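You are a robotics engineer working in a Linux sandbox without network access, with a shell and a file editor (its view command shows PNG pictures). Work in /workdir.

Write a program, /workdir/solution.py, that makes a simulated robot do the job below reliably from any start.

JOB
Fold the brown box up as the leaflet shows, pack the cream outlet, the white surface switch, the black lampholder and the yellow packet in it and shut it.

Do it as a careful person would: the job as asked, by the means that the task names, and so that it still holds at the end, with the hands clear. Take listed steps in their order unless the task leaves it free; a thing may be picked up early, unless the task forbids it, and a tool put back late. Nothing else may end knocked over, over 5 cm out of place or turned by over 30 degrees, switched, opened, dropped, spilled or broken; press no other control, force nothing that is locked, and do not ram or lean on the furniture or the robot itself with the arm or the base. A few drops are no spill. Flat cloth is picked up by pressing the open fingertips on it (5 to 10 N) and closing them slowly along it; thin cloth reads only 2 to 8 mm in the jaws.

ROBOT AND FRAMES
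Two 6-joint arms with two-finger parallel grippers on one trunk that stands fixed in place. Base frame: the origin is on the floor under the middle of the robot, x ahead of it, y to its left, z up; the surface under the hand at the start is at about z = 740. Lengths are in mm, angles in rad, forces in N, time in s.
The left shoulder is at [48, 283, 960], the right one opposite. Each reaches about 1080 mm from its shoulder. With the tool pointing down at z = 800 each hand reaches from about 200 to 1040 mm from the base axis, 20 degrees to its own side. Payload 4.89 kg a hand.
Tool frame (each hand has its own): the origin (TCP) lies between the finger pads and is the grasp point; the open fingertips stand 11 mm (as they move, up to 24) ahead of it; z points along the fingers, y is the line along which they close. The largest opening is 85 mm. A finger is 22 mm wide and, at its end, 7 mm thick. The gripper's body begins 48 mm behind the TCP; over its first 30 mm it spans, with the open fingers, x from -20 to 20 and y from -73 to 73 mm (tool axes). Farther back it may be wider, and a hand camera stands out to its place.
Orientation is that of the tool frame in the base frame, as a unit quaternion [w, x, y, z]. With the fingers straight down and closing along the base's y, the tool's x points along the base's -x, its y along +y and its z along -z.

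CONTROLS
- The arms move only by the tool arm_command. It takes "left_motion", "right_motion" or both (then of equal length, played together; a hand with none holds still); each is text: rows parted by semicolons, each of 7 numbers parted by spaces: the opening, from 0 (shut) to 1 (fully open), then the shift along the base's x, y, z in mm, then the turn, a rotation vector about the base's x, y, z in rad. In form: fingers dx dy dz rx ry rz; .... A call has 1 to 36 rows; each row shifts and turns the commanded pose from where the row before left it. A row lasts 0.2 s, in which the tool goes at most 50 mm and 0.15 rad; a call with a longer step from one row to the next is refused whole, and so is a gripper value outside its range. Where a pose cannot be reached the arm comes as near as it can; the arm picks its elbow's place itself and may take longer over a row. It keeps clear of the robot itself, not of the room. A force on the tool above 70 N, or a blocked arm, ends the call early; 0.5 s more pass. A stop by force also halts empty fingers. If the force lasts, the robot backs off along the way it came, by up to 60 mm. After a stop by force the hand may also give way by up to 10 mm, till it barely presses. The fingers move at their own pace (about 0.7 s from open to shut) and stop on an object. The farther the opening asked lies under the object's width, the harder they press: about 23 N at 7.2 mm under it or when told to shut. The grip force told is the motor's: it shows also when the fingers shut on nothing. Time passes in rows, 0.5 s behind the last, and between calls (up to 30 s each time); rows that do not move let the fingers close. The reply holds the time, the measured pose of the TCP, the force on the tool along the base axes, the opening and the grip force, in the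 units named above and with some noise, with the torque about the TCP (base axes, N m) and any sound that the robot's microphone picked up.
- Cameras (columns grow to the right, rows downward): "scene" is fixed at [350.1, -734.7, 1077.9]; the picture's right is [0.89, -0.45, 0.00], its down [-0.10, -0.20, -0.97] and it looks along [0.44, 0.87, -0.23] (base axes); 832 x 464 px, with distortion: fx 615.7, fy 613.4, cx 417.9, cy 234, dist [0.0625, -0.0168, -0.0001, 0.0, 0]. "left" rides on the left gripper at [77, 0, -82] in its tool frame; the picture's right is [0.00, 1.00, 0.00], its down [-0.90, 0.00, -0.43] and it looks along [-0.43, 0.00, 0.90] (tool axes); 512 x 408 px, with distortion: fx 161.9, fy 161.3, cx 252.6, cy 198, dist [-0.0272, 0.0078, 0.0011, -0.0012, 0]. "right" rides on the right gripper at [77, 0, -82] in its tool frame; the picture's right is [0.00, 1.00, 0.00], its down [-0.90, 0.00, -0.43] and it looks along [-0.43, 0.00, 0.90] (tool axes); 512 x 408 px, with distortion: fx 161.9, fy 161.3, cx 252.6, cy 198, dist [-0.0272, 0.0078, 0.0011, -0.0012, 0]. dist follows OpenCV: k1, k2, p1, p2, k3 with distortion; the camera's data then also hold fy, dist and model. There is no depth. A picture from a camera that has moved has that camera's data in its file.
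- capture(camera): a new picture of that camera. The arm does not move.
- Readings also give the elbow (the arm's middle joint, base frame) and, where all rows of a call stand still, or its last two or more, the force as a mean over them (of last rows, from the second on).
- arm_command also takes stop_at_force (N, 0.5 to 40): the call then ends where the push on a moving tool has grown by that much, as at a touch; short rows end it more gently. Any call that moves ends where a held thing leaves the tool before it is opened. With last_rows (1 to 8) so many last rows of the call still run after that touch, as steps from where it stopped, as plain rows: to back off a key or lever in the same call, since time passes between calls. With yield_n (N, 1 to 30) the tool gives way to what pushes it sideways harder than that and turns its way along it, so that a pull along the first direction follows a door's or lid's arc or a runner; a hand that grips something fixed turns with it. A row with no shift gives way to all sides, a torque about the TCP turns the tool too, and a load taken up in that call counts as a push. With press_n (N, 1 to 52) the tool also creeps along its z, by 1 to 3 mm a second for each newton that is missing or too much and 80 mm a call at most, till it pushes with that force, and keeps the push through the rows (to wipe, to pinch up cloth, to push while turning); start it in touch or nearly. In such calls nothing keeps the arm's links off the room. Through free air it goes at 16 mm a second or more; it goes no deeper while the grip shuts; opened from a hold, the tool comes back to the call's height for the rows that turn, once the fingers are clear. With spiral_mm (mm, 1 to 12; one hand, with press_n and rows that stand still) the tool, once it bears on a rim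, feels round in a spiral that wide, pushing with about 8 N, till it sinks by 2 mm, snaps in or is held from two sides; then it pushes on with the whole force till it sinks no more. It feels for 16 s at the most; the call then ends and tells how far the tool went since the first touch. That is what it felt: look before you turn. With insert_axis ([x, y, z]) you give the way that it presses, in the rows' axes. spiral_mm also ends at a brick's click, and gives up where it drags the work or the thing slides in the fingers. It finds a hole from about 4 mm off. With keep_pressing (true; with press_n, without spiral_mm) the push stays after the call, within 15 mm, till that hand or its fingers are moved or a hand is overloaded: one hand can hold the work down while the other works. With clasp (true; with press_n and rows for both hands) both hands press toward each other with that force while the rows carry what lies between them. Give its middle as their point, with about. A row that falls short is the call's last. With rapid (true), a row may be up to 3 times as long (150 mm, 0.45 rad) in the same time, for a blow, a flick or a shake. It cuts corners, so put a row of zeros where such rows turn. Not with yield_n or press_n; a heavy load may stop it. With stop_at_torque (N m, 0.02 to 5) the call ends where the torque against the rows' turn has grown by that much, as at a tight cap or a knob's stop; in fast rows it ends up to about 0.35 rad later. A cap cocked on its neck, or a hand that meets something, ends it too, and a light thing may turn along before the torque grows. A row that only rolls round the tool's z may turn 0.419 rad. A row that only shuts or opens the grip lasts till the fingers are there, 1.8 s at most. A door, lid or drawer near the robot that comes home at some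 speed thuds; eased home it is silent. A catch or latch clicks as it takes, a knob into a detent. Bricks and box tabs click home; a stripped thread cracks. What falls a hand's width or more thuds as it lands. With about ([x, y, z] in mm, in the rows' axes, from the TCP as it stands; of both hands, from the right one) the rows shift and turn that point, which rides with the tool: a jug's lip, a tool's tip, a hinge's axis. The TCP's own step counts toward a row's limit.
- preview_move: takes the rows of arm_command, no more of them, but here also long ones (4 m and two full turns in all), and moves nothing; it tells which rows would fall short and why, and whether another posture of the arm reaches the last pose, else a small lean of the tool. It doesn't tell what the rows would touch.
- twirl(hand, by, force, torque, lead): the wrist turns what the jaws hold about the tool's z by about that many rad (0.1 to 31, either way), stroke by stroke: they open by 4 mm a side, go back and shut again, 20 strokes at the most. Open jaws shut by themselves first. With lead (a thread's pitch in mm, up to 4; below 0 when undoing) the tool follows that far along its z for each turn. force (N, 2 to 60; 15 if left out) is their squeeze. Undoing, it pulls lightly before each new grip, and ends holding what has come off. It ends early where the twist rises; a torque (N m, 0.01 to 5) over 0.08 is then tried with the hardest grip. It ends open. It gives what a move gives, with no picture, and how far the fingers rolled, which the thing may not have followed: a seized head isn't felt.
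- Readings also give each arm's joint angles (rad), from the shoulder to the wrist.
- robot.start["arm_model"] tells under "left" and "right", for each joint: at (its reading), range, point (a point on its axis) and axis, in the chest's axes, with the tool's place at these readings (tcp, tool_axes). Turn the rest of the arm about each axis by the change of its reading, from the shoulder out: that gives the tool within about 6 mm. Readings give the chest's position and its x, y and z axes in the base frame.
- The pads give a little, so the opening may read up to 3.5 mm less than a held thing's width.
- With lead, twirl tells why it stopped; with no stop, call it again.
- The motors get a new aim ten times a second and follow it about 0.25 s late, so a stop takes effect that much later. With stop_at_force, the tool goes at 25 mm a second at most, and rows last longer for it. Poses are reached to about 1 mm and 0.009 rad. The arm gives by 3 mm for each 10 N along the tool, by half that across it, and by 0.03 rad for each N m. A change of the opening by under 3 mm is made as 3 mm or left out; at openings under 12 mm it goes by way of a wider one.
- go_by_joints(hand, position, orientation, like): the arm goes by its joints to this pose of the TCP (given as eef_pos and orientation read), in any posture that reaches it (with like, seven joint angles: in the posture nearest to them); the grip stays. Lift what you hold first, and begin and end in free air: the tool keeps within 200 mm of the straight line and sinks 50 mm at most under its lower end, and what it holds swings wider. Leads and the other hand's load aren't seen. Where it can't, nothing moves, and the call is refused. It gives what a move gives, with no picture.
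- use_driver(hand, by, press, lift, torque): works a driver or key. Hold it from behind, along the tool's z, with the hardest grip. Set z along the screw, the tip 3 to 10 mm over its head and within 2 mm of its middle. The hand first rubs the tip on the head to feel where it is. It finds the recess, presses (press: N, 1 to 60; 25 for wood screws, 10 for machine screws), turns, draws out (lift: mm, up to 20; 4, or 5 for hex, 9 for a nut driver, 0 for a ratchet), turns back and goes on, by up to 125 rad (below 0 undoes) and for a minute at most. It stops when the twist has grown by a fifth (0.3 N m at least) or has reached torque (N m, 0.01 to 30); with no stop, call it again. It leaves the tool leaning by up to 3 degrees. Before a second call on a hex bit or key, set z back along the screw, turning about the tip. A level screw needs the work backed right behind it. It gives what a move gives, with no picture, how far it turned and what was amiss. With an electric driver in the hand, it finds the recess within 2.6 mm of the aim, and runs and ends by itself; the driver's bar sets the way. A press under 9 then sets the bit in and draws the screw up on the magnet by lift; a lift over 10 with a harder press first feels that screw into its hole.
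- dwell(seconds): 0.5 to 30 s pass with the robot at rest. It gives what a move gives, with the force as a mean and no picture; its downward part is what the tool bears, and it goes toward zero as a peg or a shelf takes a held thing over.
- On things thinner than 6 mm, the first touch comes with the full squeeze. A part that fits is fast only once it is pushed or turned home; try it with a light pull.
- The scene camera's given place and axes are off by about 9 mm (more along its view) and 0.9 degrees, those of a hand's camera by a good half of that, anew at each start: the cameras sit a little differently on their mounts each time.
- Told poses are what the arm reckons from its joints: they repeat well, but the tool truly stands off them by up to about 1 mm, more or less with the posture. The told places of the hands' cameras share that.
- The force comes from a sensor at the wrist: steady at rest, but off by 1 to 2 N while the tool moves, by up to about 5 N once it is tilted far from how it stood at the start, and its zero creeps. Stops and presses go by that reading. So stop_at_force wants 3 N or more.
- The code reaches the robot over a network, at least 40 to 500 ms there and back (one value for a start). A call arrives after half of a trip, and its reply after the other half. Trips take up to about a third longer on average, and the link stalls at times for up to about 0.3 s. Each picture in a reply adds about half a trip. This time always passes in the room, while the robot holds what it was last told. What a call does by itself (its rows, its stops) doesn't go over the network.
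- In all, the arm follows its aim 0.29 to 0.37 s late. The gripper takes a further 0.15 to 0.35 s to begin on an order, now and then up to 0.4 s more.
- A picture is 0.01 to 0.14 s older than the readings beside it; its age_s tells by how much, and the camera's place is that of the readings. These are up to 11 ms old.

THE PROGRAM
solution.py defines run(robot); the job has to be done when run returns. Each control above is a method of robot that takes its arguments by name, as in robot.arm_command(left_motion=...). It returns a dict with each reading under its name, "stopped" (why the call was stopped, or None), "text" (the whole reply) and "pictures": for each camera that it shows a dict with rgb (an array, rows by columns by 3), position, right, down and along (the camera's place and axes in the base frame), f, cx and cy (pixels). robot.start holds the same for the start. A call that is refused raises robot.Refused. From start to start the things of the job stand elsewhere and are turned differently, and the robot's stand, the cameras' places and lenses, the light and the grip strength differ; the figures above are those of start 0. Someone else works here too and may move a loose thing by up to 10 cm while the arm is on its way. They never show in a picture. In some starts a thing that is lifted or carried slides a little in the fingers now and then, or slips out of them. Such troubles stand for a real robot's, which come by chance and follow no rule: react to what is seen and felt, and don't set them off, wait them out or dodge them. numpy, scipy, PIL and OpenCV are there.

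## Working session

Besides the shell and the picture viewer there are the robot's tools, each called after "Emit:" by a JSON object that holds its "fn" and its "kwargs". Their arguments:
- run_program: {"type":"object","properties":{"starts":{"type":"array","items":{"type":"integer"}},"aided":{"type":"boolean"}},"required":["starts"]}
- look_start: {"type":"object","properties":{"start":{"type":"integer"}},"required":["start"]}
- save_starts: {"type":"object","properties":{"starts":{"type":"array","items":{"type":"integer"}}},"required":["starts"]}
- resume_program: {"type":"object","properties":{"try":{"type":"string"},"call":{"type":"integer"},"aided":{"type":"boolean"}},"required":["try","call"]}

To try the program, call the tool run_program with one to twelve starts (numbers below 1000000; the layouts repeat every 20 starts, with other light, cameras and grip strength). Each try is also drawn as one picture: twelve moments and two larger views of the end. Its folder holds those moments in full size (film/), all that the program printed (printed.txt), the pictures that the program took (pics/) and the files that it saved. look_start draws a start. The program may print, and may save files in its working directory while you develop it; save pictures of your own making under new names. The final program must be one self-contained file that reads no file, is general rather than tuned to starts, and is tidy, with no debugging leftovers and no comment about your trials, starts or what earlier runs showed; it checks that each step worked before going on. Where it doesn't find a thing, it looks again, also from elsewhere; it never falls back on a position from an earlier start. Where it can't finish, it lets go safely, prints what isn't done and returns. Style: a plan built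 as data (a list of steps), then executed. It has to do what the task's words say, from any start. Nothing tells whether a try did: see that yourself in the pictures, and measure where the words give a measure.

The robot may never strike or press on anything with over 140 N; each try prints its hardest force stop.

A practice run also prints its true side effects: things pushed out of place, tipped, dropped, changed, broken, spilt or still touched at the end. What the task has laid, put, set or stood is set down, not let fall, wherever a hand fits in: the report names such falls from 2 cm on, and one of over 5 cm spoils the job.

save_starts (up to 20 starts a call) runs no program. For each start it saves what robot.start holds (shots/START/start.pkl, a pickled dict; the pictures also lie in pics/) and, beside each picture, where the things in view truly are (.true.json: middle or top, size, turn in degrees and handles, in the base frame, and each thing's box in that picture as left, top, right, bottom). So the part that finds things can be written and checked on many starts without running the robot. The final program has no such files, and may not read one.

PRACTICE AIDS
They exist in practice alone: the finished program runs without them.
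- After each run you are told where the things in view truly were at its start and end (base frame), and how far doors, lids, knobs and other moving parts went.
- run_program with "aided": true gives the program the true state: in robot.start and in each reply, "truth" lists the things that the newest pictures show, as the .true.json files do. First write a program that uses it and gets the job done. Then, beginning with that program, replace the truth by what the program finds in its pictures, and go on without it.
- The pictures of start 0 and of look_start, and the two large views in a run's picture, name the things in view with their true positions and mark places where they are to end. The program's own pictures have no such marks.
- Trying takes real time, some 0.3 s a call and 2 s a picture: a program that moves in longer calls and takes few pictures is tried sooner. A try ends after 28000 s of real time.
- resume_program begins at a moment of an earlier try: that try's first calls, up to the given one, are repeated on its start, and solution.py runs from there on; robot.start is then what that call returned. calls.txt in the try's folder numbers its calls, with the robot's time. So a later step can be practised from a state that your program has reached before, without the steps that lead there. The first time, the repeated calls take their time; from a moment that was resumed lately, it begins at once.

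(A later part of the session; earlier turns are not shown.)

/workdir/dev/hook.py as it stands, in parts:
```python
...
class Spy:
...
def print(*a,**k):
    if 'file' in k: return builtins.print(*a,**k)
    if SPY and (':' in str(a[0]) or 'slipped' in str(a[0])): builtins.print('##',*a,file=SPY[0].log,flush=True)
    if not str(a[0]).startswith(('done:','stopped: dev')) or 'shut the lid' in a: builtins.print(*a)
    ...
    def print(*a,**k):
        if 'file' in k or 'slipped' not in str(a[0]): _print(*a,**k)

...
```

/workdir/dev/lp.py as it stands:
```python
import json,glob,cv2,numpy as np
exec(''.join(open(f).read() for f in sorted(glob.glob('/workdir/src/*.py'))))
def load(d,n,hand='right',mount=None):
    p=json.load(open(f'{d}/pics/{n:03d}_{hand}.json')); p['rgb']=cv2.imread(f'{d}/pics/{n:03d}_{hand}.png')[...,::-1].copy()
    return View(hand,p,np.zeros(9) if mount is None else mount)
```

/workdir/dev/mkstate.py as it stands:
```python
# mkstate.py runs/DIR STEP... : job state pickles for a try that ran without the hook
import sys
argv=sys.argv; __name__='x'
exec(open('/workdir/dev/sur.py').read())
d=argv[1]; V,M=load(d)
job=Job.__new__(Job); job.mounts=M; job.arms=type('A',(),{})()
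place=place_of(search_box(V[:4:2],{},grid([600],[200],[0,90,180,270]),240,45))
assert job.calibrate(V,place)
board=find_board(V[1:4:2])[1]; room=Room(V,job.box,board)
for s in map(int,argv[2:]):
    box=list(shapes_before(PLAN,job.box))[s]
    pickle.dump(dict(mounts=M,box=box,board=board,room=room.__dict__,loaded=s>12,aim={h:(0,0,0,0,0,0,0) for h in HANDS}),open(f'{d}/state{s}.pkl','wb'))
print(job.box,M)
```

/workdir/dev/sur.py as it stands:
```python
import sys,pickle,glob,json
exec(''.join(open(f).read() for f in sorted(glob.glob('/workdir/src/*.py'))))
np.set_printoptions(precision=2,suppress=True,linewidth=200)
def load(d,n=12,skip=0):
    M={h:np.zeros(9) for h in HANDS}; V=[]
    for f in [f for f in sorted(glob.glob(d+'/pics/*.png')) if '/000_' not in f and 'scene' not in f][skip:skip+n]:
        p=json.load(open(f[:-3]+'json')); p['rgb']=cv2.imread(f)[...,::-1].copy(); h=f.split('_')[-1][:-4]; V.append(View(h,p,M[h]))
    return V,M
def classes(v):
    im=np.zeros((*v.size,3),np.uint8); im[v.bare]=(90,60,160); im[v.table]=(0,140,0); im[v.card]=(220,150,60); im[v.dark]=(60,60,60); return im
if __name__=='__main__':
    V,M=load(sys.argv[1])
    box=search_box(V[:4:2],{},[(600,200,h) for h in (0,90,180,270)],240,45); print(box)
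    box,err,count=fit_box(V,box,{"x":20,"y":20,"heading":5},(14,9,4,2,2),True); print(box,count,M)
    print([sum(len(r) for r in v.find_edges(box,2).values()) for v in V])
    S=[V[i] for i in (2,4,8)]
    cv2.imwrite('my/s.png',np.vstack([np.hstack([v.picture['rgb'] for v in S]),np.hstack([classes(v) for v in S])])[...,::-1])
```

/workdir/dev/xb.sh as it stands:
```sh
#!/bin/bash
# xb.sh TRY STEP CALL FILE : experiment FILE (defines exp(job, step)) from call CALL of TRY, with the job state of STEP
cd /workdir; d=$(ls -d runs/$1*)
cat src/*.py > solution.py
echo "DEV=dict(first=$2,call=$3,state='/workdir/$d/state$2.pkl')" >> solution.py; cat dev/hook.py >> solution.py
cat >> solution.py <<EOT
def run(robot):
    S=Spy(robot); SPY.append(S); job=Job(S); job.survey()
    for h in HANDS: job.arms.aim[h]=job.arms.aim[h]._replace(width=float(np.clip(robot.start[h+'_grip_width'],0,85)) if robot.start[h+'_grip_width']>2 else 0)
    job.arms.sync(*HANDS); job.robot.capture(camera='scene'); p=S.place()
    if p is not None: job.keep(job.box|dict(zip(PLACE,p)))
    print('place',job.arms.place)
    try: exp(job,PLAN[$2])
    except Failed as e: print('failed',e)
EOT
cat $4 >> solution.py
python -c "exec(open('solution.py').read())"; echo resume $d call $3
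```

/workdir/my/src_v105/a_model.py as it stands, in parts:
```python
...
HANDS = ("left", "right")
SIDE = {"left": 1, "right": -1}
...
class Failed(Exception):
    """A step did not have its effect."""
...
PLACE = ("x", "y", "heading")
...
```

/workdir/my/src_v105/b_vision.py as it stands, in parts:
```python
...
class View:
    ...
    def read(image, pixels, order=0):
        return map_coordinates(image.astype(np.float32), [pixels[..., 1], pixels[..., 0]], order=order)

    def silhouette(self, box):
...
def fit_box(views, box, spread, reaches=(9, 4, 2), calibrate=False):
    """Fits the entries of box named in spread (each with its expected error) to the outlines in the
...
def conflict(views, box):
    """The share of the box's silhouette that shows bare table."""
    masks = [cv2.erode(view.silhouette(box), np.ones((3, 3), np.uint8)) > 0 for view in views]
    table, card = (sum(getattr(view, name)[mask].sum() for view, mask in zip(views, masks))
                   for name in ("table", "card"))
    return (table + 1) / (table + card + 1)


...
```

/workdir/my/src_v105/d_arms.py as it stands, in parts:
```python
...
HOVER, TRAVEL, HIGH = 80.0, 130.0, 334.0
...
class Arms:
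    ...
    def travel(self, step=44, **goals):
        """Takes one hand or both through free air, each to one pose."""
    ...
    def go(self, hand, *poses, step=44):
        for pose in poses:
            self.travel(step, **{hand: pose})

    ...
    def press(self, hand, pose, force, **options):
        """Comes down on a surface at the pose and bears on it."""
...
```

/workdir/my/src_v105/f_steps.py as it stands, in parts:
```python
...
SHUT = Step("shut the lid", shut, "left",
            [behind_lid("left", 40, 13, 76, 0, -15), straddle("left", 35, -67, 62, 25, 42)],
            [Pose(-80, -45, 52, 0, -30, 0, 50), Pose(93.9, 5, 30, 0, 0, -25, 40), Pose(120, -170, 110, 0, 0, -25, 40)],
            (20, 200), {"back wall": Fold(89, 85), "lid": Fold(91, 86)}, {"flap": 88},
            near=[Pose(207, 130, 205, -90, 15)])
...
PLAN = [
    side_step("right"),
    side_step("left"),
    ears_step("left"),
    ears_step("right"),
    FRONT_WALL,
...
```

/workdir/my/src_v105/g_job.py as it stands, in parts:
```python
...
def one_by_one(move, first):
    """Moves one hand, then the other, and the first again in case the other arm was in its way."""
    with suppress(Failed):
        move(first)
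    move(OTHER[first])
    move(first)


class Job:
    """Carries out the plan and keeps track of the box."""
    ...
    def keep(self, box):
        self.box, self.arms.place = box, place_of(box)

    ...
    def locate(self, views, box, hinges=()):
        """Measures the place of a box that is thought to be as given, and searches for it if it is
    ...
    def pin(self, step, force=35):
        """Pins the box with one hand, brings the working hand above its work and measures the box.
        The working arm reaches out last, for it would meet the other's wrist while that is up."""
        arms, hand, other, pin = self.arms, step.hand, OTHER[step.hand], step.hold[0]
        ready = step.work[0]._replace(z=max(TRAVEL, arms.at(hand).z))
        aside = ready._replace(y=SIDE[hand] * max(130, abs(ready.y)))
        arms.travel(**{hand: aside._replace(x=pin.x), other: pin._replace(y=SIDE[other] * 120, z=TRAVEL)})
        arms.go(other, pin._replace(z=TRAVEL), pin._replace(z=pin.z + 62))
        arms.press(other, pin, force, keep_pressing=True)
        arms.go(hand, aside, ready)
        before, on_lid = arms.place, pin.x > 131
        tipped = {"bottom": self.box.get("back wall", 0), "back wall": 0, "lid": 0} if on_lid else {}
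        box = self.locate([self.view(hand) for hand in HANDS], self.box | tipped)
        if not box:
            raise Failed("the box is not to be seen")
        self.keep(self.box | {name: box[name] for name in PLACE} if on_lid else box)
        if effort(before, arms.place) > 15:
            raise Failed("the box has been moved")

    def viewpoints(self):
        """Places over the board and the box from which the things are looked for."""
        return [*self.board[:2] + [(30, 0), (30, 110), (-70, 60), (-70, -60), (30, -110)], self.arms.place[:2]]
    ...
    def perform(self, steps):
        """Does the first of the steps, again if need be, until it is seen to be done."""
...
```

```bash
cd /workdir && python dev/mkstate.py runs/105_start41821 16; ls runs/105_start41821/pics | grep png | sort -n | tail -44 | tr '\n' ' '; python - <<'E'
import cv2,numpy as np
d='/workdir/runs/105_start41821/pics/'
im=[cv2.imread(d+n+'.png') for n in ['768_left','769_right','777_left','778_right','780_left','781_right']]
cv2.imwrite('/workdir/my/pin41821.png',np.vstack([np.hstack(im[i:i+2]) for i in (0,2,4)]))
E
```

```text
{'x': np.float64(486.20409709495954), 'y': np.float64(46.3964463757197), 'heading': np.float64(-1.7618602261604421)} {'left': array([-1.6 ,  0.34,  1.3 ,  0.35,  0.51,  0.78,  0.09,  0.2 ,  0.8 ]), 'right': array([ 1.57,  0.19,  1.94, -0.04,  0.33, -0.55, -0.17, -0.18, -0.82])}
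632_left.png 633_right.png 640_right.png 641_left.png 642_right.png 643_right.png 647_right.png 650_right.png 656_left.png 657_right.png 664_right.png 665_left.png 666_right.png 667_right.png 678_left.png 679_right.png 686_left.png 687_right.png 689_left.png 690_right.png 700_left.png 701_right.png 708_left.png 709_right.png 711_left.png 712_right.png 723_left.png 724_right.png 731_left.png 732_right.png 734_left.png 735_right.png 745_left.png 746_right.png 753_left.png 754_right.png 757_left.png 758_right.png 768_left.png 769_right.png 777_left.png 778_right.png 780_left.png 781_right.png 
```

View /workdir/my/pin41821.png

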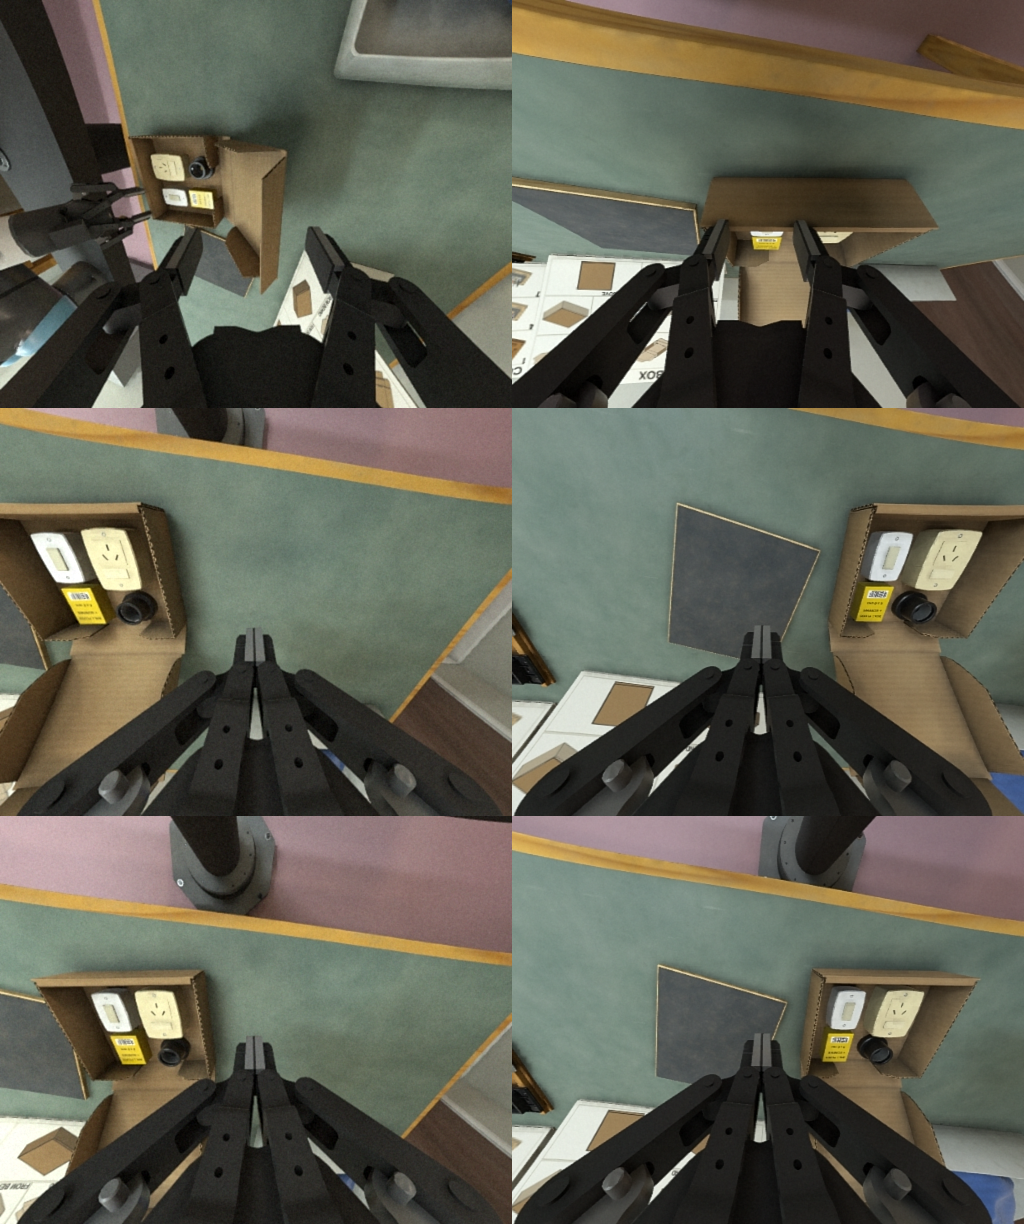

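```bash
cd /workdir && cat > dev/pinchk.py <<'E'
import pickle
exec(open('/workdir/dev/lp.py').read())
d='/workdir/runs/105_start41821'
S=pickle.load(open(d+'/state16.pkl','rb')); M=S['mounts']
box=S['box']|{'x':446,'y':16,'heading':7}
print({k:round(float(v),1) for k,v in box.items()})
job=Job.__new__(Job)
L=lambda n,h: load(d,n,h,M[h])
seen=job.locate([L(753,'left'),L(754,'right'),L(757,'left'),L(758,'right')],box,SHUT.folds)
print({k:round(float(v),1) for k,v in seen.items()})
for a,b in [(678,679),(700,701),(723,724),(745,746),(768,769)]:
  for flap in (62,68):
    V=[L(a,'left'),L(b,'right')]
    bx=seen|{'flap':flap}
    spread={name:4 for name in bx}|{"x": 8, "y": 8, "heading": 3}
    found,err,count=fit_box(V,bx,spread)
    print(a,flap,count,round(conflict(V,found),4),[round(conflict([v],found),4) for v in V],[round(err[n],2) for n in PLACE],{k:round(float(found[k]),1) for k in (*PLACE,'back wall','lid','flap','front wall')})
ims=[]
for v in V:
    im=v.picture['rgb'][...,::-1].copy(); m=v.silhouette(found)
    e=cv2.erode(m,np.ones((3,3),np.uint8))>0
    im[e&v.table]=(0,0,255)
    im=cv2.resize(im,None,fx=1.5,fy=1.5)
    cs,_=cv2.findContours(cv2.resize(m,None,fx=1.5,fy=1.5),cv2.RETR_LIST,cv2.CHAIN_APPROX_NONE); cv2.drawContours(im,cs,-1,(255,255,0),1)
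    ims.append(im)
cv2.imwrite('/workdir/my/pinchk.png',np.hstack(ims))
E
python dev/pinchk.py
```

```text
{'x': 446.0, 'y': 16.0, 'heading': 7.0, 'right side': 89.0, 'left side': 89.0, 'left front ear': 88.0, 'left back ear': 88.0, 'right front ear': 88.0, 'right back ear': 88.0, 'front wall': 90.0, 'wall top': 90.0, 'inner wall': 90.0, 'back wall': 42.0, 'lid': 0.0, 'flap': 68.0, 'left wing': 93.0, 'right wing': 93.0}
{'x': 445.9, 'y': 15.5, 'heading': 7.0, 'right side': 89.0, 'left side': 89.0, 'left front ear': 88.0, 'left back ear': 88.0, 'right front ear': 88.0, 'right back ear': 88.0, 'front wall': 90.0, 'wall top': 90.0, 'inner wall': 90.0, 'back wall': 39.2, 'lid': 9.0, 'flap': 68.0, 'left wing': 93.0, 'right wing': 93.0}
678 62 439 0.0284 [np.float64(0.0008), np.float64(0.0458)] [np.float64(0.22), np.float64(0.26), np.float64(0.08)] {'x': 445.5, 'y': 16.2, 'heading': 6.9, 'back wall': 41.5, 'lid': 6.3, 'flap': 62.6, 'front wall': 61.0}
678 68 440 0.0282 [np.float64(0.0008), np.float64(0.0455)] [np.float64(0.22), np.float64(0.26), np.float64(0.08)] {'x': 445.5, 'y': 16.3, 'heading': 6.9, 'back wall': 41.6, 'lid': 6.2, 'flap': 62.7, 'front wall': 61.0}
700 62 428 0.0277 [np.float64(0.0006), np.float64(0.0446)] [np.float64(0.22), np.float64(0.27), np.float64(0.08)] {'x': 445.6, 'y': 15.8, 'heading': 6.9, 'back wall': 40.5, 'lid': 7.4, 'flap': 62.0, 'front wall': 61.5}
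700 68 429 0.0277 [np.float64(0.0006), np.float64(0.0446)] [np.float64(0.22), np.float64(0.27), np.float64(0.08)] {'x': 445.6, 'y': 15.8, 'heading': 6.9, 'back wall': 40.6, 'lid': 7.3, 'flap': 62.1, 'front wall': 61.5}
723 62 430 0.0277 [np.float64(0.0006), np.float64(0.0448)] [np.float64(0.22), np.float64(0.26), np.float64(0.08)] {'x': 445.9, 'y': 16.4, 'heading': 6.8, 'back wall': 40.6, 'lid': 7.5, 'flap': 62.1, 'front wall': 61.6}
723 68 430 0.0277 [np.float64(0.0006), np.float64(0.0448)] [np.float64(0.22), np.float64(0.26), np.float64(0.08)] {'x': 445.9, 'y': 16.4, 'heading': 6.8, 'back wall': 40.7, 'lid': 7.4, 'flap': 62.2, 'front wall': 61.6}
745 62 423 0.028 [np.float64(0.0008), np.float64(0.0451)] [np.float64(0.23), np.float64(0.27), np.float64(0.08)] {'x': 445.8, 'y': 16.7, 'heading': 6.8, 'back wall': 40.7, 'lid': 7.3, 'flap': 62.1, 'front wall': 61.3}
745 68 422 0.0277 [np.float64(0.0008), np.float64(0.0445)] [np.float64(0.23), np.float64(0.27), np.float64(0.08)] {'x': 445.8, 'y': 16.7, 'heading': 6.8, 'back wall': 40.7, 'lid': 7.3, 'flap': 62.2, 'front wall': 61.3}
768 62 445 0.027 [np.float64(0.0006), np.float64(0.0436)] [np.float64(0.22), np.float64(0.26), np.float64(0.08)] {'x': 445.9, 'y': 16.6, 'heading': 6.8, 'back wall': 40.5, 'lid': 7.5, 'flap': 61.9, 'front wall': 62.5}
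768 68 445 0.027 [np.float64(0.0006), np.float64(0.0436)] [np.float64(0.22), np.float64(0.26), np.float64(0.08)] {'x': 445.9, 'y': 16.6, 'heading': 6.8, 'back wall': 40.6, 'lid': 7.4, 'flap': 62.0, 'front wall': 62.5}
```

View /workdir/my/pinchk.png

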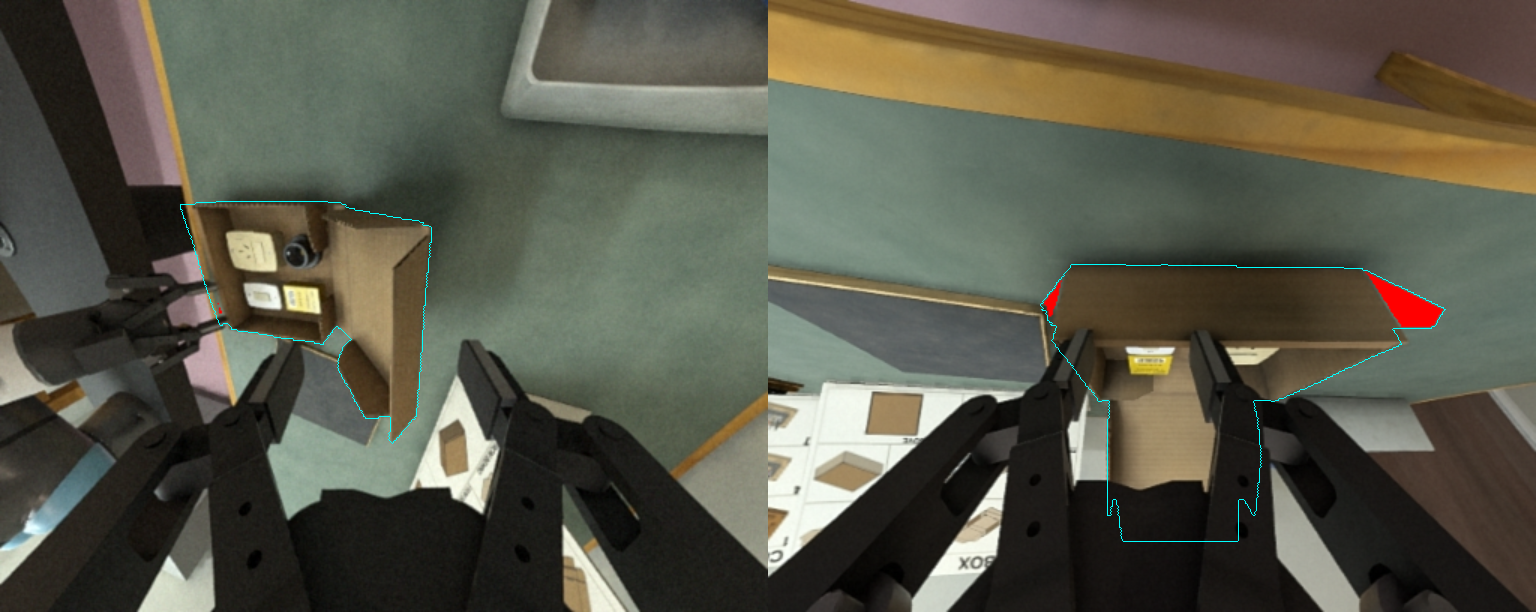

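```bash
cd /workdir && python - <<'E'
p='src/g_job.py'; s=open(p).read()
old=s[s.index("        aside = ready._replace(y=SIDE[hand]"):s.index("        self.keep(self.box | {name: box[name] for name in PLACE} if on_lid else box)")]
new='''        aside = ready._replace(y=SIDE[hand] * max(130, abs(ready.y)))
        abreast = aside._replace(x=pin.x)
        arms.travel(**{hand: abreast, other: pin._replace(y=SIDE[other] * 120, z=TRAVEL)})
        arms.go(other, pin._replace(z=TRAVEL), pin._replace(z=pin.z + 62))
        arms.press(other, pin, force, keep_pressing=True)
        arms.go(hand, aside, ready)
        before, on_lid = arms.place, pin.x > 131
        tipped = {"bottom": self.box.get("back wall", 0), "back wall": 0, "lid": 0} if on_lid else {}
        box = self.locate([*map(self.view, HANDS)], self.box | tipped)
        if not box:
            arms.go(hand, aside, abreast)
            box = self.locate([*map(self.view, HANDS)], self.box | tipped)
            arms.go(hand, aside, ready)
        if not box:
            raise Failed("the box is not to be seen")
'''
open(p,'w').write(s.replace(old,new))
E
diff my/src_v105/g_job.py src/g_job.py; sed -n 600,645p runs/105_start41821/calls.txt; cat dev/hook.py | head -70; python dev/endview.py runs/105_start8*
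```

```text
152c152,153
<         arms.travel(**{hand: aside._replace(x=pin.x), other: pin._replace(y=SIDE[other] * 120, z=TRAVEL)})
---
>         abreast = aside._replace(x=pin.x)
>         arms.travel(**{hand: abreast, other: pin._replace(y=SIDE[other] * 120, z=TRAVEL)})
158c159,163
<         box = self.locate([self.view(hand) for hand in HANDS], self.box | tipped)
---
>         box = self.locate([*map(self.view, HANDS)], self.box | tipped)
>         if not box:
>             arms.go(hand, aside, abreast)
>             box = self.locate([*map(self.view, HANDS)], self.box | tipped)
>             arms.go(hand, aside, ready)
600 1297.3 s capture
601 1297.5 s capture
602 1299.3 s arm_command
603 1302.4 s arm_command
604 1304.9 s arm_command
605 1307.0 s arm_command
606 1308.4 s arm_command
607 1309.7 s arm_command
608 1309.8 s capture
609 1309.9 s capture
610 1310.0 s capture
611 1310.8 s capture
612 1312.3 s arm_command
613 1316.0 s arm_command
614 1317.4 s arm_command
615 1318.5 s arm_command
616 1321.5 s arm_command
617 1323.7 s arm_command
618 1325.7 s arm_command
619 1328.0 s arm_command
620 1329.5 s arm_command
621 1329.6 s capture
622 1329.7 s capture
623 1333.5 s arm_command
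624 1337.3 s arm_command
625 1338.4 s arm_command
626 1339.4 s arm_command
627 1341.1 s arm_command
628 1343.2 s arm_command
629 1343.3 s capture
630 1343.4 s capture
631 1344.8 s arm_command
632 1344.9 s capture
633 1345.0 s capture
634 1350.6 s arm_command
635 1354.3 s arm_command
636 1355.7 s arm_command
637 1356.8 s arm_command
638 1359.8 s arm_command
639 1362.0 s arm_command
640 1363.9 s arm_command
641 1366.3 s arm_command
642 1367.8 s arm_command
643 1367.9 s capture
644 1368.0 s capture
645 1371.8 s arm_command


# ======================= development only =======================
import pickle, time
np.set_printoptions(precision=1, suppress=True, linewidth=200)
SH={'front wall':'F','wall top':'T','inner wall':'I','left side':'Ls','right side':'Rs','left front ear':'Lf','right front ear':'Rf','left back ear':'Lb','right back ear':'Rb','back wall':'B','lid':'lid','left wing':'Lw','right wing':'Rw','flap':'fl','bottom':'tip'}
TN={k:'brown box '+k.replace(' wing',' lid wing').replace('flap','lid flap') for k in SH}
class Spy:
    def __init__(s,r): s.r=r; s.start=r.start; s.Refused=r.Refused; s.n=DEV.get('call',0); s.T={}; s.fresh={}; s.log=open('trace.txt','w'); s.job=None; s.la={}; s.note(r.start); s.t=0
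    def note(s,r):
        s.fresh={t['name']:t for t in r.get('truth',[])}; s.T.update(s.fresh)
    def angles(s): return {k:s.fresh[n]['now'] for k,n in TN.items() if 'now' in s.fresh.get(n,{})}
    def place(s):
        T=s.fresh
        if 'brown box' not in T: return None
        t=T['brown box']; a=t['yaw']+90; A=[a]; C=[]
        for n,k in (('front wall',1),('back wall',-1)):
            if 'brown box '+n in T: x=T['brown box '+n]['axis']; A.append(a+wrap(np.degrees(np.arctan2(-k*x[0],k*x[1]))-a))
        a=np.mean([x for x in A if abs(x-a)<2])
        if 'brown box back wall' in T and t['tilt']>1: return np.array([*(np.array(T['brown box back wall']['pivot'][:2])-lay((81.5,0),(0,0,a))),wrap(a)])
        C=[t['centre'][:2]]+[np.array(T['brown box '+n]['pivot'][:2])-lay(p,(0,0,a)) for n,p in {'front wall':(-81.7,0),'back wall':(81.5,0),'left side':(0,91.4),'right side':(0,-91.4)}.items() if 'brown box '+n in T]
        return np.array([*np.mean(C,0),wrap(a)])
    def say(s,*a): print(*a); print(*a,file=s.log,flush=True)
    def quiet(s,*a): print(*a,file=s.log,flush=True)
    def __getattr__(s,name):
        def call(**kw):
            r=getattr(s.r,name)(**kw); s.n+=1; s.note(r)
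            if name!='capture':
                s.t=r['time_s']; A=s.job.arms; old=A.reading; A.reading=r; o=f"{s.n} {s.t:.0f}s "+' '.join(k for k in kw if 'motion' not in k)
                for h in HANDS:
                    if h+'_motion' in kw or name=='dwell':
                        p=A.at(h); f=np.array(r[h+'_ft_force'],float); f[:2]=lay(f[:2],(0,0,-A.place[2]))
                        o+=f" {h[0]}({p.x:.0f},{p.y:.0f},{p.z:.1f} r{p.roll:.0f} l{p.lean_x:.0f},{p.lean_y:.0f} w{r[h+'_grip_width']:.0f}) f{np.round(f).astype(int).tolist()}".replace(', ',',')
                    elif np.linalg.norm(r[h+'_ft_force'])>5: o+=f" [{h[0]}{np.linalg.norm(r[h+'_ft_force']):.0f}]"
                A.reading=old
                o+=' '+' '.join(f'{SH[k]}{v:.0f}' for k,v in s.angles().items() if abs(v)>1.5 and abs(v-s.la.get(k,0))>1.5); s.la={**s.la,**{k:v for k,v in s.angles().items() if abs(v-s.la.get(k,0))>1.5}}
                print(o,'STOP' if r['stopped'] else '',file=s.log,flush=True)
                for l in r['text'].split('\n'):
                    if not l.startswith(('stops so','time_s','left_','right_','chest','left joints','right joints','stopped')): (s.quiet if 'click' in l else s.say)(f'  {s.n}>',l[:190])
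            return r
        return call
LOOKS=[]
_locate=Job.locate
def locate(self,views,box,hinges=()):
    S=self.robot; rec=dict(n=S.n,views=[(v.hand,v.picture,v.mount.copy()) for v in views],box=dict(box),hinges=list(hinges),place=S.place(),angles=S.angles()); LOOKS.append(rec)
    pickle.dump(rec,open(f'look{S.n:04d}.pkl','wb')); t=time.time()
    b=_locate(self,views,box,hinges); p=S.place(); A=S.angles()
    if b is None: S.say(f'  {S.n} locate none'); return b
    o=f"  {S.n} at {place_of(b)} moved {place_of(b)-place_of(box)}"+(f" err {place_of(b)-p}" if p is not None else '')+' '+' '.join(f"{SH[k]}{b[k]:.0f}"+(f"/{A[k]:.0f}" if k in A else '') for k in b if k in SH and (k in hinges or abs(b[k]-A.get(k,b[k]))>5))+f' c{conflict(views,b):.3f} {time.time()-t:.0f}s'
    print(o,file=S.log,flush=True)
    return b
Job.locate=locate
def _note(self,tag):
    S=self.robot; S.capture(camera='scene'); print('  note',tag,' '.join(f'{SH[k]}{v:.0f}' for k,v in S.angles().items() if k in ('back wall','lid','flap')),file=S.log,flush=True)
Job.note=_note
_spot=spot_item
def spot_item(view,item,near,within):
    S=SPY[0]; r=_spot(view,item,near,within); t=S.T.get(item.name)
    pickle.dump(dict(view=(view.hand,view.picture,view.mount.copy()),item=item.name,near=np.array(near),within=within,truth={i.name:S.T.get(i.name) for i in ITEMS}),open(f'spot{S.n:04d}_{len(SPY)}.pkl','wb')); SPY.append(0)
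    o=f'  {S.n} spot {item.name[:5]} '+('none' if r is None else f'{np.array(r[:4])}')
    if r and t: o+=f" err {np.array([r.x-t['centre'][0],r.y-t['centre'][1],wrap(r.roll-t['yaw']-90,item.period)])}"
    print(o,file=S.log,flush=True); return r
SPY=[]
_perform=Job.perform
def perform(self,steps):
    S=self.robot; i=len(PLAN)-len(steps); self.arms.wait(0.5)
    pickle.dump({k:(v.__dict__ if k=='room' else v) for k,v in self.__dict__.items() if k not in('robot','arms','homes')}|{'aim':{h:tuple(p) for h,p in self.arms.aim.items()}},open(f'state{i}.pkl','wb'))
    S.quiet(f"[{i}] call {S.n} {S.t:.0f}s margin {self.room.step_margin(steps[0],self.box,self.arms.place):.0f}")
    if i>=DEV.get('until',99): raise Failed('dev end')
    _perform(self,steps)
```

```bash
cd /workdir && cat > dev/e_pin.py <<'E'
def exp(job,step):
    job.keep(job.box|{'x':446.,'y':16.,'heading':7.,'back wall':39.5,'lid':9.})
    job.perform(PLAN[16:]); print('done')
    one_by_one(job.lift_clear,'left')
E
dev/xb.sh 105_start41821 16 611 dev/e_pin.py
```

```text
resume runs/105_start41821 call 611
```

View /workdir/my/end.png

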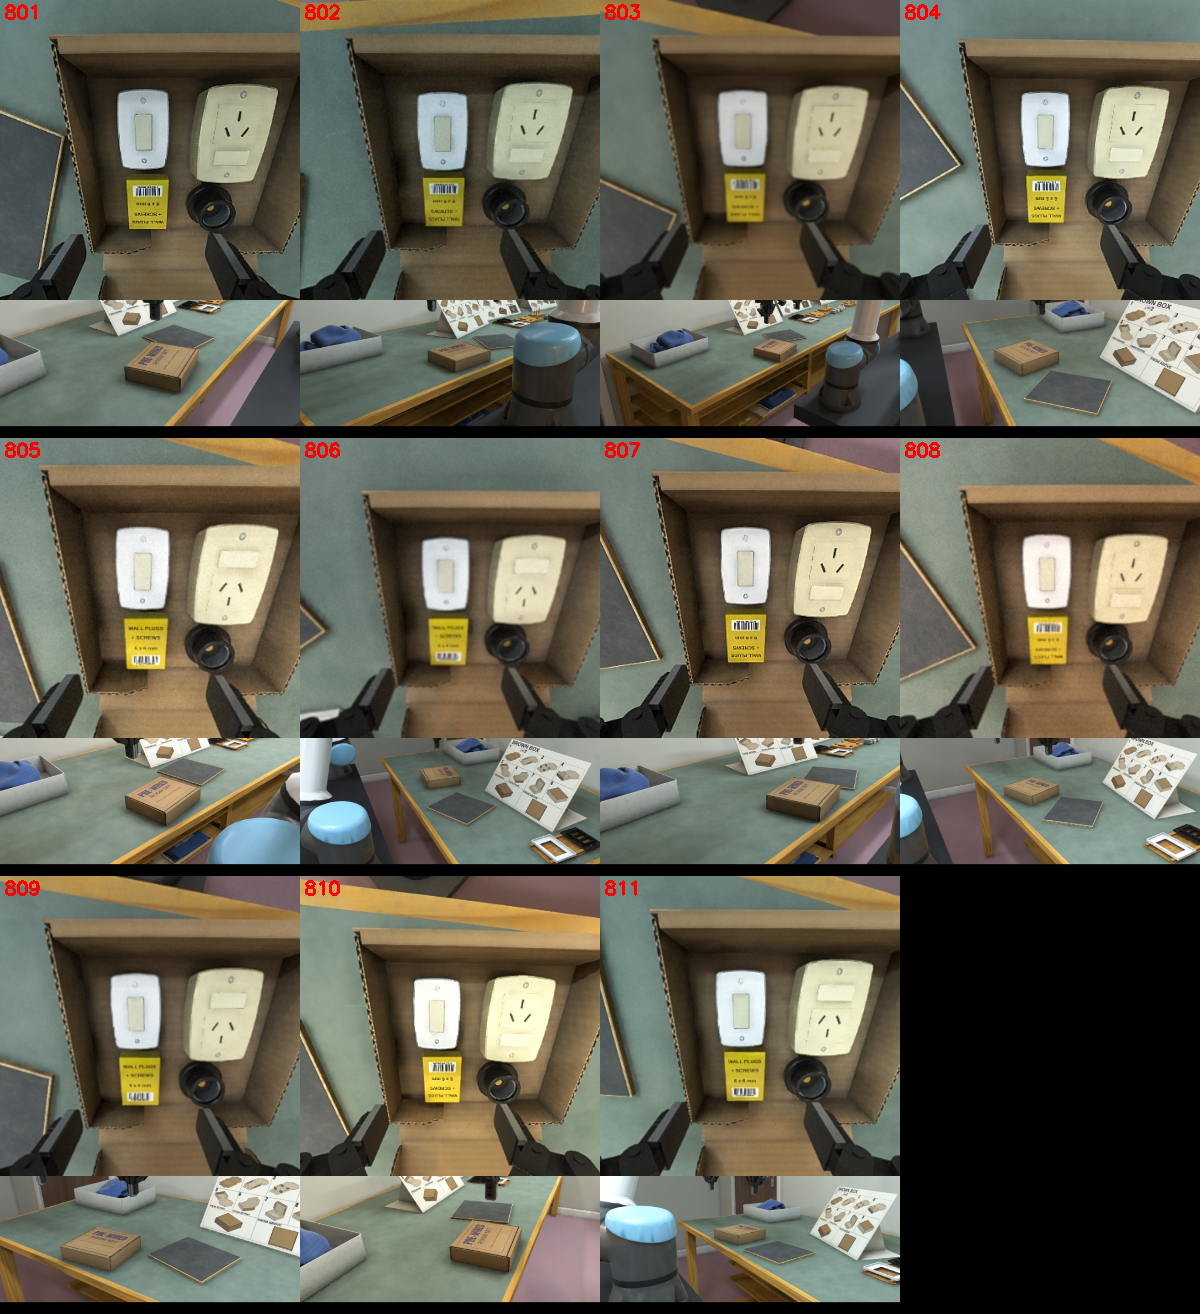

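Emit:
{"fn": "resume_program", "kwargs": {"try": "105_start41821", "call": 611, "aided": true}}

```text
start 41821: the program ran to its end; ended at 1426 s after 56 calls; force stops 0; side effects: none; picture: runs/106_start41821/film.png
truly, at the start (base frame, mm): brown box middle [487.0, 47.0, 741.0], turned -92.0 degrees; cream outlet middle [578.0, -187.0, 765.0], turned -99.0 degrees; brown box inside top [488.0, 47.0, 743.0], turned -92.0 degrees; white surface switch middle [563.0, -277.0, 763.0], turned -99.0 degrees; black lampholder middle [474.0, -169.0, 766.0], turned -99.0 degrees; yellow packet middle [459.0, -260.0, 761.0], turned -99.0 degrees; small black board middle [521.0, -223.0, 745.0], turned -99.0 degrees; brown box back wall middle [593.0, 44.0, 741.0], turned to -0.0 degrees (shut 90.0, open 0.0); brown box right back ear middle [589.0, -72.0, 741.0], turned to 0.0 degrees (shut 90.0, open 0.0); brown box right side middle [483.0, -69.0, 741.0], turned to 0.0 degrees (shut 90.0, open 0.0); brown box lid middle [694.0, 41.0, 741.0], turned to -0.0 degrees (shut 90.0, open 0.0); brown box left back ear middle [596.0, 160.0, 741.0], turned to 0.0 degrees (shut 90.0, open 0.0); brown box left side middle [490.0, 163.0, 741.0], turned to 0.0 degrees (shut 90.0, open 0.0); brown box right lid wing middle [694.0, -65.0, 741.0], turned to 0.0 degrees (shut 90.0, open 0.0); brown box front wall middle [380.0, 50.0, 741.0], turned to -0.0 degrees (shut 90.0, open 0.0); brown box left lid wing middle [700.0, 146.0, 741.0], turned to 0.0 degrees (shut 90.0, open 0.0)
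truly, at the end (base frame, mm): brown box middle [445.0, 16.0, 741.0], turned -83.0 degrees; brown box left lid wing middle [437.0, 102.0, 772.0], turned to 90.6 degrees (shut 90.0, open 0.0); brown box right lid wing middle [457.0, -69.0, 772.0], turned to 92.2 degrees (shut 90.0, open 0.0); brown box right side middle [456.0, -75.0, 766.0], turned to 89.2 degrees (shut 90.0, open 0.0); brown box left side middle [434.0, 107.0, 766.0], turned to 89.2 degrees (shut 90.0, open 0.0); brown box right front ear middle [375.0, -55.0, 766.0], turned to 89.6 degrees (shut 90.0, open 0.0); brown box wall top middle [367.0, 7.0, 791.0], turned to 88.9 degrees (shut 90.0, open 0.0); brown box lid middle [450.0, 17.0, 791.0], turned to 90.4 degrees (shut 90.0, open 0.0); brown box lid flap middle [374.0, 8.0, 770.0], turned to 89.6 degrees (shut 90.0, open 0.0); small black board middle [521.0, -223.0, 745.0], turned -99.0 degrees; brown box front wall middle [364.0, 6.0, 766.0], turned to 89.4 degrees (shut 90.0, open 0.0); brown box back wall middle [526.0, 26.0, 766.0], turned to 89.5 degrees (shut 90.0, open 0.0)
truly, parts that move: brown box back wall turns from 90 (shut) to 0 (open) degrees: -0 at the start, -0 to 90.5 on the way, 89.5 at the end; brown box right back ear turns from 90 (shut) to 0 (open) degrees: 0 at the start, 0 to 156.8 on the way, 89.6 at the end; brown box right side turns from 90 (shut) to 0 (open) degrees: 0 at the start, 0 to 133.8 on the way, 89.2 at the end; brown box lid turns from 90 (shut) to 0 (open) degrees: -0 at the start, -0 to 90.4 on the way, 90.4 at the end; brown box left back ear turns from 90 (shut) to 0 (open) degrees: 0 at the start, 0 to 157.9 on the way, 89.6 at the end; brown box left side turns from 90 (shut) to 0 (open)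 degrees: 0 at the start, 0 to 133.7 on the way, 89.2 at the end; brown box right lid wing turns from 90 (shut) to 0 (open) degrees: 0 at the start, 0 to 154.3 on the way, 92.2 at the end; brown box front wall turns from 90 (shut) to 0 (open) degrees: -0 at the start, -0 to 92.1 on the way, 89.4 at the end
place [446.   15.9   6.9]
  625 locate none
done
```

```bash
cd /workdir && cat src/c_items.py src/e_room.py
```

```text
# ------------------------------------------------------------------------------ the things to pack

# rings: half length, half width, height and roundness of the foot and the top of what the masks show.
# width, length: its size where it is gripped. squeeze: how much less the jaws are told. grasp: the fingertips'
# height above its foot. slot: its place in the box. period: the turn after which it looks the same.
Item = namedtuple("Item", "name masks rings width length squeeze grasp slot period", defaults=(180,))


def pale(view):
    tint = ((view.red > 0.06) | (view.picture["rgb"][..., 0] > 230)) & (view.blue > -0.25)
    return [tint & (view.light - 4 * np.maximum(view.red - 0.19, 0) > level) for level in (-0.15, 0.05, 0.2)]


def yellow(view):
    hue = (view.blue + view.red < -0.1) & (view.light > -0.7)
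    glare = (cv2.dilate(np.uint8(hue), np.ones((15, 15))) > 0) & (view.light > 0.3) & ~view.card
    return [hue, hue | glare]


def brass(view):
    """The black lampholder hardly shows on the dark board, but the contact in its middle does.
    Where that glints it looks larger, so its brightest part is tried as well."""
    warm = (view.red - view.blue > 0.45) & (view.light > -0.9)
    patches = label(warm | ~view.dark)[0]
    spots = warm & (np.bincount(patches.ravel())[patches] < 250)
    return [spots, spots & (view.light > cv2.dilate(view.light, np.ones((9, 9))) - 0.6)]


ITEMS = [
    Item("cream outlet", pale, [(38, 28, 0, 0.4), (37, 27, 30, 0.4)], 56, 76, 8, 14, (-24, 32)),
    Item("white surface switch", pale, [(31, 21, 0, 0.4), (30, 20, 25, 0.4)], 42, 62, 8, 12, (-28, -40)),
    Item("black lampholder", brass, [(4, 4, 14, 1), (4, 4, 15, 1)], 35, 35, 8, 14, (46, 30), 1),
    Item("yellow packet", yellow, [(28.5, 20.5, 0, 0.05), (28.5, 20.5, 22, 0.05)], 40, 56, 3, 9, (40, -38)),
]
ROUND = np.column_stack([cos(np.arange(7.5, 360, 15)), sin(np.arange(7.5, 360, 15))])


def on_its_side(item):
    """An oblong thing as it is when it stands or leans on its long side. It is then gripped by its ends."""
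    (a, b, _, roundness), (_, _, height, _) = item.rings
    return item._replace(rings=[(b + 5, a + 1, 0, roundness), (height / 2 - 1, a - 1, 2 * b, roundness)],
                         width=item.length, length=height, grasp=2 * b - 18)


def fit_item(view, item, outline, floor):
    """Lays the thing's shape into an outline in the picture, from which its shaded sides may be
    missing. Returns the misfit in mm and the place."""
    shape = np.array([at_height(np.sign(ROUND) * abs(ROUND) ** roundness * (a, b), TABLE + floor + z)
                      for a, b, z, roundness in item.rings])
    extent = (outline @ ROUND.T).max(0) + 0.3
    middle = view.back_project(outline.mean(0), shape[-1, 0, 2])[0]
    scale = np.linalg.norm(view.eye - (*middle, shape[-1, 0, 2])) / view.picture["f"]

    def misfit(x):
        foot, top = (view.project(at_height(lay(shape[..., :2], x), shape[..., 2])) @ ROUND.T).max(1)
        return (np.clip(extent, top, np.maximum(foot, top)) - extent) * scale

    best = min((least_squares(misfit, [*middle, heading], max_nfev=12) for heading in range(5, item.period + 5, 60)),
               key=lambda result: result.cost)
    return np.sqrt(np.mean(best.fun ** 2)), best.x


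def outlines(view, item):
    for mask in item.masks(view):
        mask = cv2.morphologyEx(np.uint8(mask), cv2.MORPH_OPEN, np.ones((3, 3)))
        for contour in cv2.findContours(mask, cv2.RETR_EXTERNAL, cv2.CHAIN_APPROX_NONE)[0]:
            yield cv2.convexHull(contour)[:, 0].astype(float)


def spot_item(view, item, near, within):
    """The pose, in the base frame, to grasp the thing in, or None if the view does not show it."""
    best, grasp = 2.2, None
    for outline in outlines(view, item):
        flat = view.back_project(outline, TABLE + 30)
        size = cv2.contourArea(np.float32(flat)) / (4 * np.prod(item.rings[0][:2]))
        if not 0.19 < size < 2.2 or np.linalg.norm(flat.mean(0) - near) > within + 30:
            continue
        around = view.project(at_height(flat.mean(0) + ROUND * (item.width / 2 + 24), TABLE + BOARD_TOP))
        dark, card = (view.read(kind, around).mean() for kind in (view.dark, view.card))
        for floor in {BOARD_TOP if dark > share else CARD * card for share in (0.15, 0.35)}:
            misfit, (x, y, heading) = fit_item(view, item, outline, floor)
            if misfit < best and np.hypot(x - near[0], y - near[1]) < within:
                best, grasp = misfit, Pose(x, y, floor + item.grasp, wrap(heading, item.period))
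    return grasp


def darkest(views, spots):
    light = [view.read(cv2.GaussianBlur(view.light, (0, 0), 8), view.project(at_height(spots, TABLE + 28)))
             for view in views]
    return spots[np.argmin(np.median(light, 0))]


def edge_match(view, points, ahead):
    """From -1 to 1: how well the view shows an edge at each point that runs toward the point ahead."""
    down, right = np.gradient(view.light)
    pixels = view.project(points)
    along = np.angle((view.project(ahead) - pixels) @ (1, 1j))
    slope = (view.read(right, pixels) + 1j * view.read(down, pixels)) * np.exp(-1j * along)
    return -np.real(slope ** 2) / (abs(slope) ** 2 + 0.01)


def spot_tumbled_lampholder(views, near, board):
    """Matches the upper halves of the lampholder's three rims with the views, both ways that it can
    rest on its side. Returns x, y, the heading of its mouth and the height of its floor, or None."""
    arcs = ROUND[ROUND[:, 0] < 0.2] @ np.array([turn([0, 0, a])[:2, :2] for a in (0, 5)])
    rims = np.hstack([at_height(radius * arcs, z) for radius, z in ((24, -16.5), (24, -6), (17.3, 16.5))])
    spots = near + grid(np.arange(-22, 23, 2), np.arange(-22, 23, 2))
    floors = BOARD_TOP * (beyond_board(spots, board) < 0)
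    best, lying = 0.2, None
    for tilt, height in ((106, 22), (90, 24)):
        for heading in range(0, 360, 10):
            points = rims[:, None] @ (turn([0, 0, heading]) @ turn([0, tilt, 0])).T
            points = points + at_height(spots, TABLE + floors + height)[:, None]
            match = np.mean([edge_match(view, *points) for view in views], (0, 2))
            i = np.argmax(match)
            if match[i] > best:
                best, lying = match[i], (*spots[i], heading, floors[i])
    return lying


# ------------------------------------------------------------------------------------ making room

class Room:
    """What stands round the box. All that the views do not show as bare table counts as tall, and
    so does all behind it; only the board with its things is low."""

    CELL, CORNER, SHAPE = 4, np.array([100, -500]), (280, 350)

    def __init__(self, views, box, board):
        cells = grid(*map(np.arange, self.SHAPE)) * self.CELL + self.CORNER
        free = np.zeros(len(cells), bool)
        for view in views:
            blank = cv2.dilate(view.silhouette(box), np.ones((5, 5), np.uint8))
            bare = cv2.blur(np.float32(view.table | (blank > 0)), (3, 3))
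            slant = np.linalg.norm(cells - view.eye[:2], axis=1) / (view.eye[2] - TABLE)
            free |= np.all([view.read(bare, view.project(at_height(cells, TABLE + z))) > 0.6
                            for z in (0, np.clip(70 * (slant - 0.25), 0, 70))], 0)
        free = cv2.morphologyEx(np.uint8(free).reshape(self.SHAPE), cv2.MORPH_CLOSE, np.ones((3, 3))) > 0
        middle = int((box["y"] - self.CORNER[1]) / self.CELL)
        first = np.argmax(free[:, middle - 50:middle + 50].mean(1) > 0.7)
        self.edge = self.CORNER[0] + first * self.CELL - 25
        free[:first + 3] = True
        beyond = beyond_board(cells, board).reshape(self.SHAPE)
        tall = np.maximum.accumulate(~free & (beyond > 14), 0)
        self.gaps = {name: (distance_transform_edt(~taken) - distance_transform_edt(taken)) * self.CELL
                     for name, taken in (("tall", tall), ("any", tall | (beyond < 0)))}

    def gap(self, kind, points, places):
        cells = (lay(points, places) - self.CORNER) / self.CELL
        gaps = map_coordinates(self.gaps[kind], cells.reshape(-1, 2).T, order=1, mode="nearest")
        return gaps.reshape(cells.shape[:-1])

    def card_margin(self, box, places):
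        """By how much the box, at each of the places, is clear of things and of the table's edge."""
        rim, places = rim_points(box), places[..., None, :]
        clear = self.gap("any", rim[:, :2], places) - np.where(rim[:, 2] > TABLE + 65, 45, 6)
        corners = lay(PANELS["bottom"].outline, places)[..., 0]
        return np.minimum(clear.min(-1), corners.min(-1) - self.edge - 6)

    def hand_margin(self, hand, pose, places):
        """By how much the hand, at a pose in the box frame, is clear of things and within its reach."""
        def point(*offset):
            return pose[:3] + tool_axes(pose) @ offset

        margins = [self.gap("tall", point(77, 0, -106)[:2], places) - 35]
        for s in (1, -1):
            finger = point(0, s * (pose.width / 2 + 3), 0)
            margins.append(self.gap("tall", point(0, s * 30, -90)[:2], places) - 42)
            margins.append(self.gap("any" if finger[2] < 50 else "tall", finger[:2], places) - 17)
        if pose.z <= 0:
            margins.append(abs(lay(pose[:2], places)[..., 0] - self.edge) - 22)
        wrist = point(0, 0, -WRIST)
        xy = lay(wrist[:2], places)
        away = {name: np.linalg.norm(xy - base, axis=-1) for name, base in ARM_BASE.items()}
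        spare = wrist_reach(wrist[2]) + (35 if pose.z < TRAVEL else 90) - away[hand]
        return np.min([*margins, away["left"] - NEAREST, away["right"] - NEAREST, xy[..., 0] - 210, spare], 0)

    def step_margin(self, step, box, places):
        worker, holder, pin = step.hand, OTHER[step.hand], step.hold[0]
        margins = [self.hand_margin(hand, pose, places) for hand, poses in ((worker, step.work), (holder, step.hold))
                   for pose in [*poses, *lookouts(hand, *step.look)]]
        margins += [arms_margin({worker: pose, holder: pin}, places) for pose in [step.work[0], *step.near]]
        margins.append(arms_margin({worker: lookouts(worker, *step.look)[0], holder: pin._replace(z=TRAVEL)}, places))
        margins += [self.step_margin(later, box, places) for later in step.then]
        return np.min([*margins, self.card_margin(box, places), 3 * (32 - abs(places[..., 2]))], 0)

    def station(self, steps, box):
        """Where to lay the box so that as many of the next steps as can be have room.
        Returns that place and the steps that it serves."""
        places = grid(self.edge + np.arange(90, 340, 8), box["y"] + np.arange(-160, 161, 8),
                      np.arange(-25, 26, 5))
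        margins = np.minimum.accumulate([self.step_margin(step, shape, places)
                                         for step, shape in zip(steps, shapes_before(steps, box))], 0)
        served = np.maximum(np.sum(margins > 8, 0), 1)
        spare = np.minimum(margins[served - 1, np.arange(len(places))], 25)
        best = np.argmax(15 * served + np.where(spare > 8, 2, 20) * (spare - 8) - effort(place_of(box), places) / 12)
        return places[best], steps[:served[best]]

    def next_place(self, box, goal):
        """Where to slide the box next, on a short way to the goal along which it meets nothing."""
        start = place_of(box)
        vias = start + grid(np.arange(-120, 121, 30), np.arange(-180, 181, 30),
                            np.linspace(0, goal[2] - start[2], 5))
        vias = np.vstack([goal, vias[effort(start, vias) > 25]])
        share = np.linspace(0, 1, 9)[:, None, None]
        margins = self.card_margin(box, np.vstack([start + share * (vias - start), vias + share * (goal - vias)]))
        clear = np.minimum(margins.min(0), min(margins[0, 0] - 2, margins[-1, 0] - 2, 15))
        via = vias[np.argmax(20 * clear - effort(start, vias) - effort(vias, goal))]
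        return start + (via - start) * min(1, 170 / max(effort(start, via), 1))


def arm_line(hand, pose, places):
    """The corners of an arm's middle line, from its shoulder to its flange, with the box at each of the places."""
    cap, wrist, flange = (at_height(lay(point[:2], places), point[2])
                          for point in pose[:3] - np.outer([WRIST + 20, WRIST, WRIST - 100], tool_axes(pose)[:, 2]))
    shoulder = at_height(ARM_BASE[hand], SHOULDER)
    x, y, _ = np.moveaxis(wrist - shoulder, -1, 0)
    bearing = np.arctan2(y, x) - SIDE[hand] * np.arctan2(np.hypot(x, y), 130)
    inward = np.stack([np.cos(bearing), np.sin(bearing), 0 * bearing], -1)
    back = SIDE[hand] * np.cross(flange - wrist, inward)
    back /= np.linalg.norm(back, axis=-1, keepdims=True)
    out = wrist + 100 * back - 127 * inward - shoulder
    slack = np.maximum(408 ** 2 / np.sum(out ** 2, -1, keepdims=True) - 0.25, 0)
    elbow = shoulder + 0.53 * out + SIDE[hand] * np.cross(inward, out) * np.sqrt(slack)
    return np.array([shoulder + 138 * inward, elbow + 138 * inward, elbow, shoulder + out,
                     wrist + 120 * back, wrist, cap, flange])


def arms_margin(poses, places):
    """By how much each arm's wrist is clear of the other arm's links, with the hands at these poses."""
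    lines, margins = [arm_line(hand, pose, places) for hand, pose in poses.items()], []
    for line, other in (lines, lines[::-1]):
        wrist = np.concatenate([np.linspace(other[-4], other[-3], 4), other[-2:]])
        for start, link, radius in zip(line, np.diff(line, axis=0), (50, 55, 40, 40, 40, 40, 40)):
            points = wrist - start
            share = np.sum(points * link, -1, keepdims=True) / np.sum(link ** 2, -1, keepdims=True)
            margins.append(np.linalg.norm(points - np.clip(share, 0, 1) * link, axis=-1).min(0) - radius - 48)
    return np.min(margins, 0)


def effort(start, goal):
    return np.linalg.norm((goal - start)[..., :2], axis=-1) + 3 * abs(goal - start)[..., 2]


def lookouts(hand, x, y):
    """Where a hand waits and looks from, above its own side of the box, and where it takes a second look."""
    return Pose(x, y * SIDE[hand], TRAVEL), Pose(x - 65, (y - 40) * SIDE[hand], TRAVEL)


def folded(box, step):
    return box | {name: fold.angle for name, fold in step.folds.items()} | step.sets


def shapes_before(steps, box):
    for step in steps:
        yield box
        box = folded(box, step)
```

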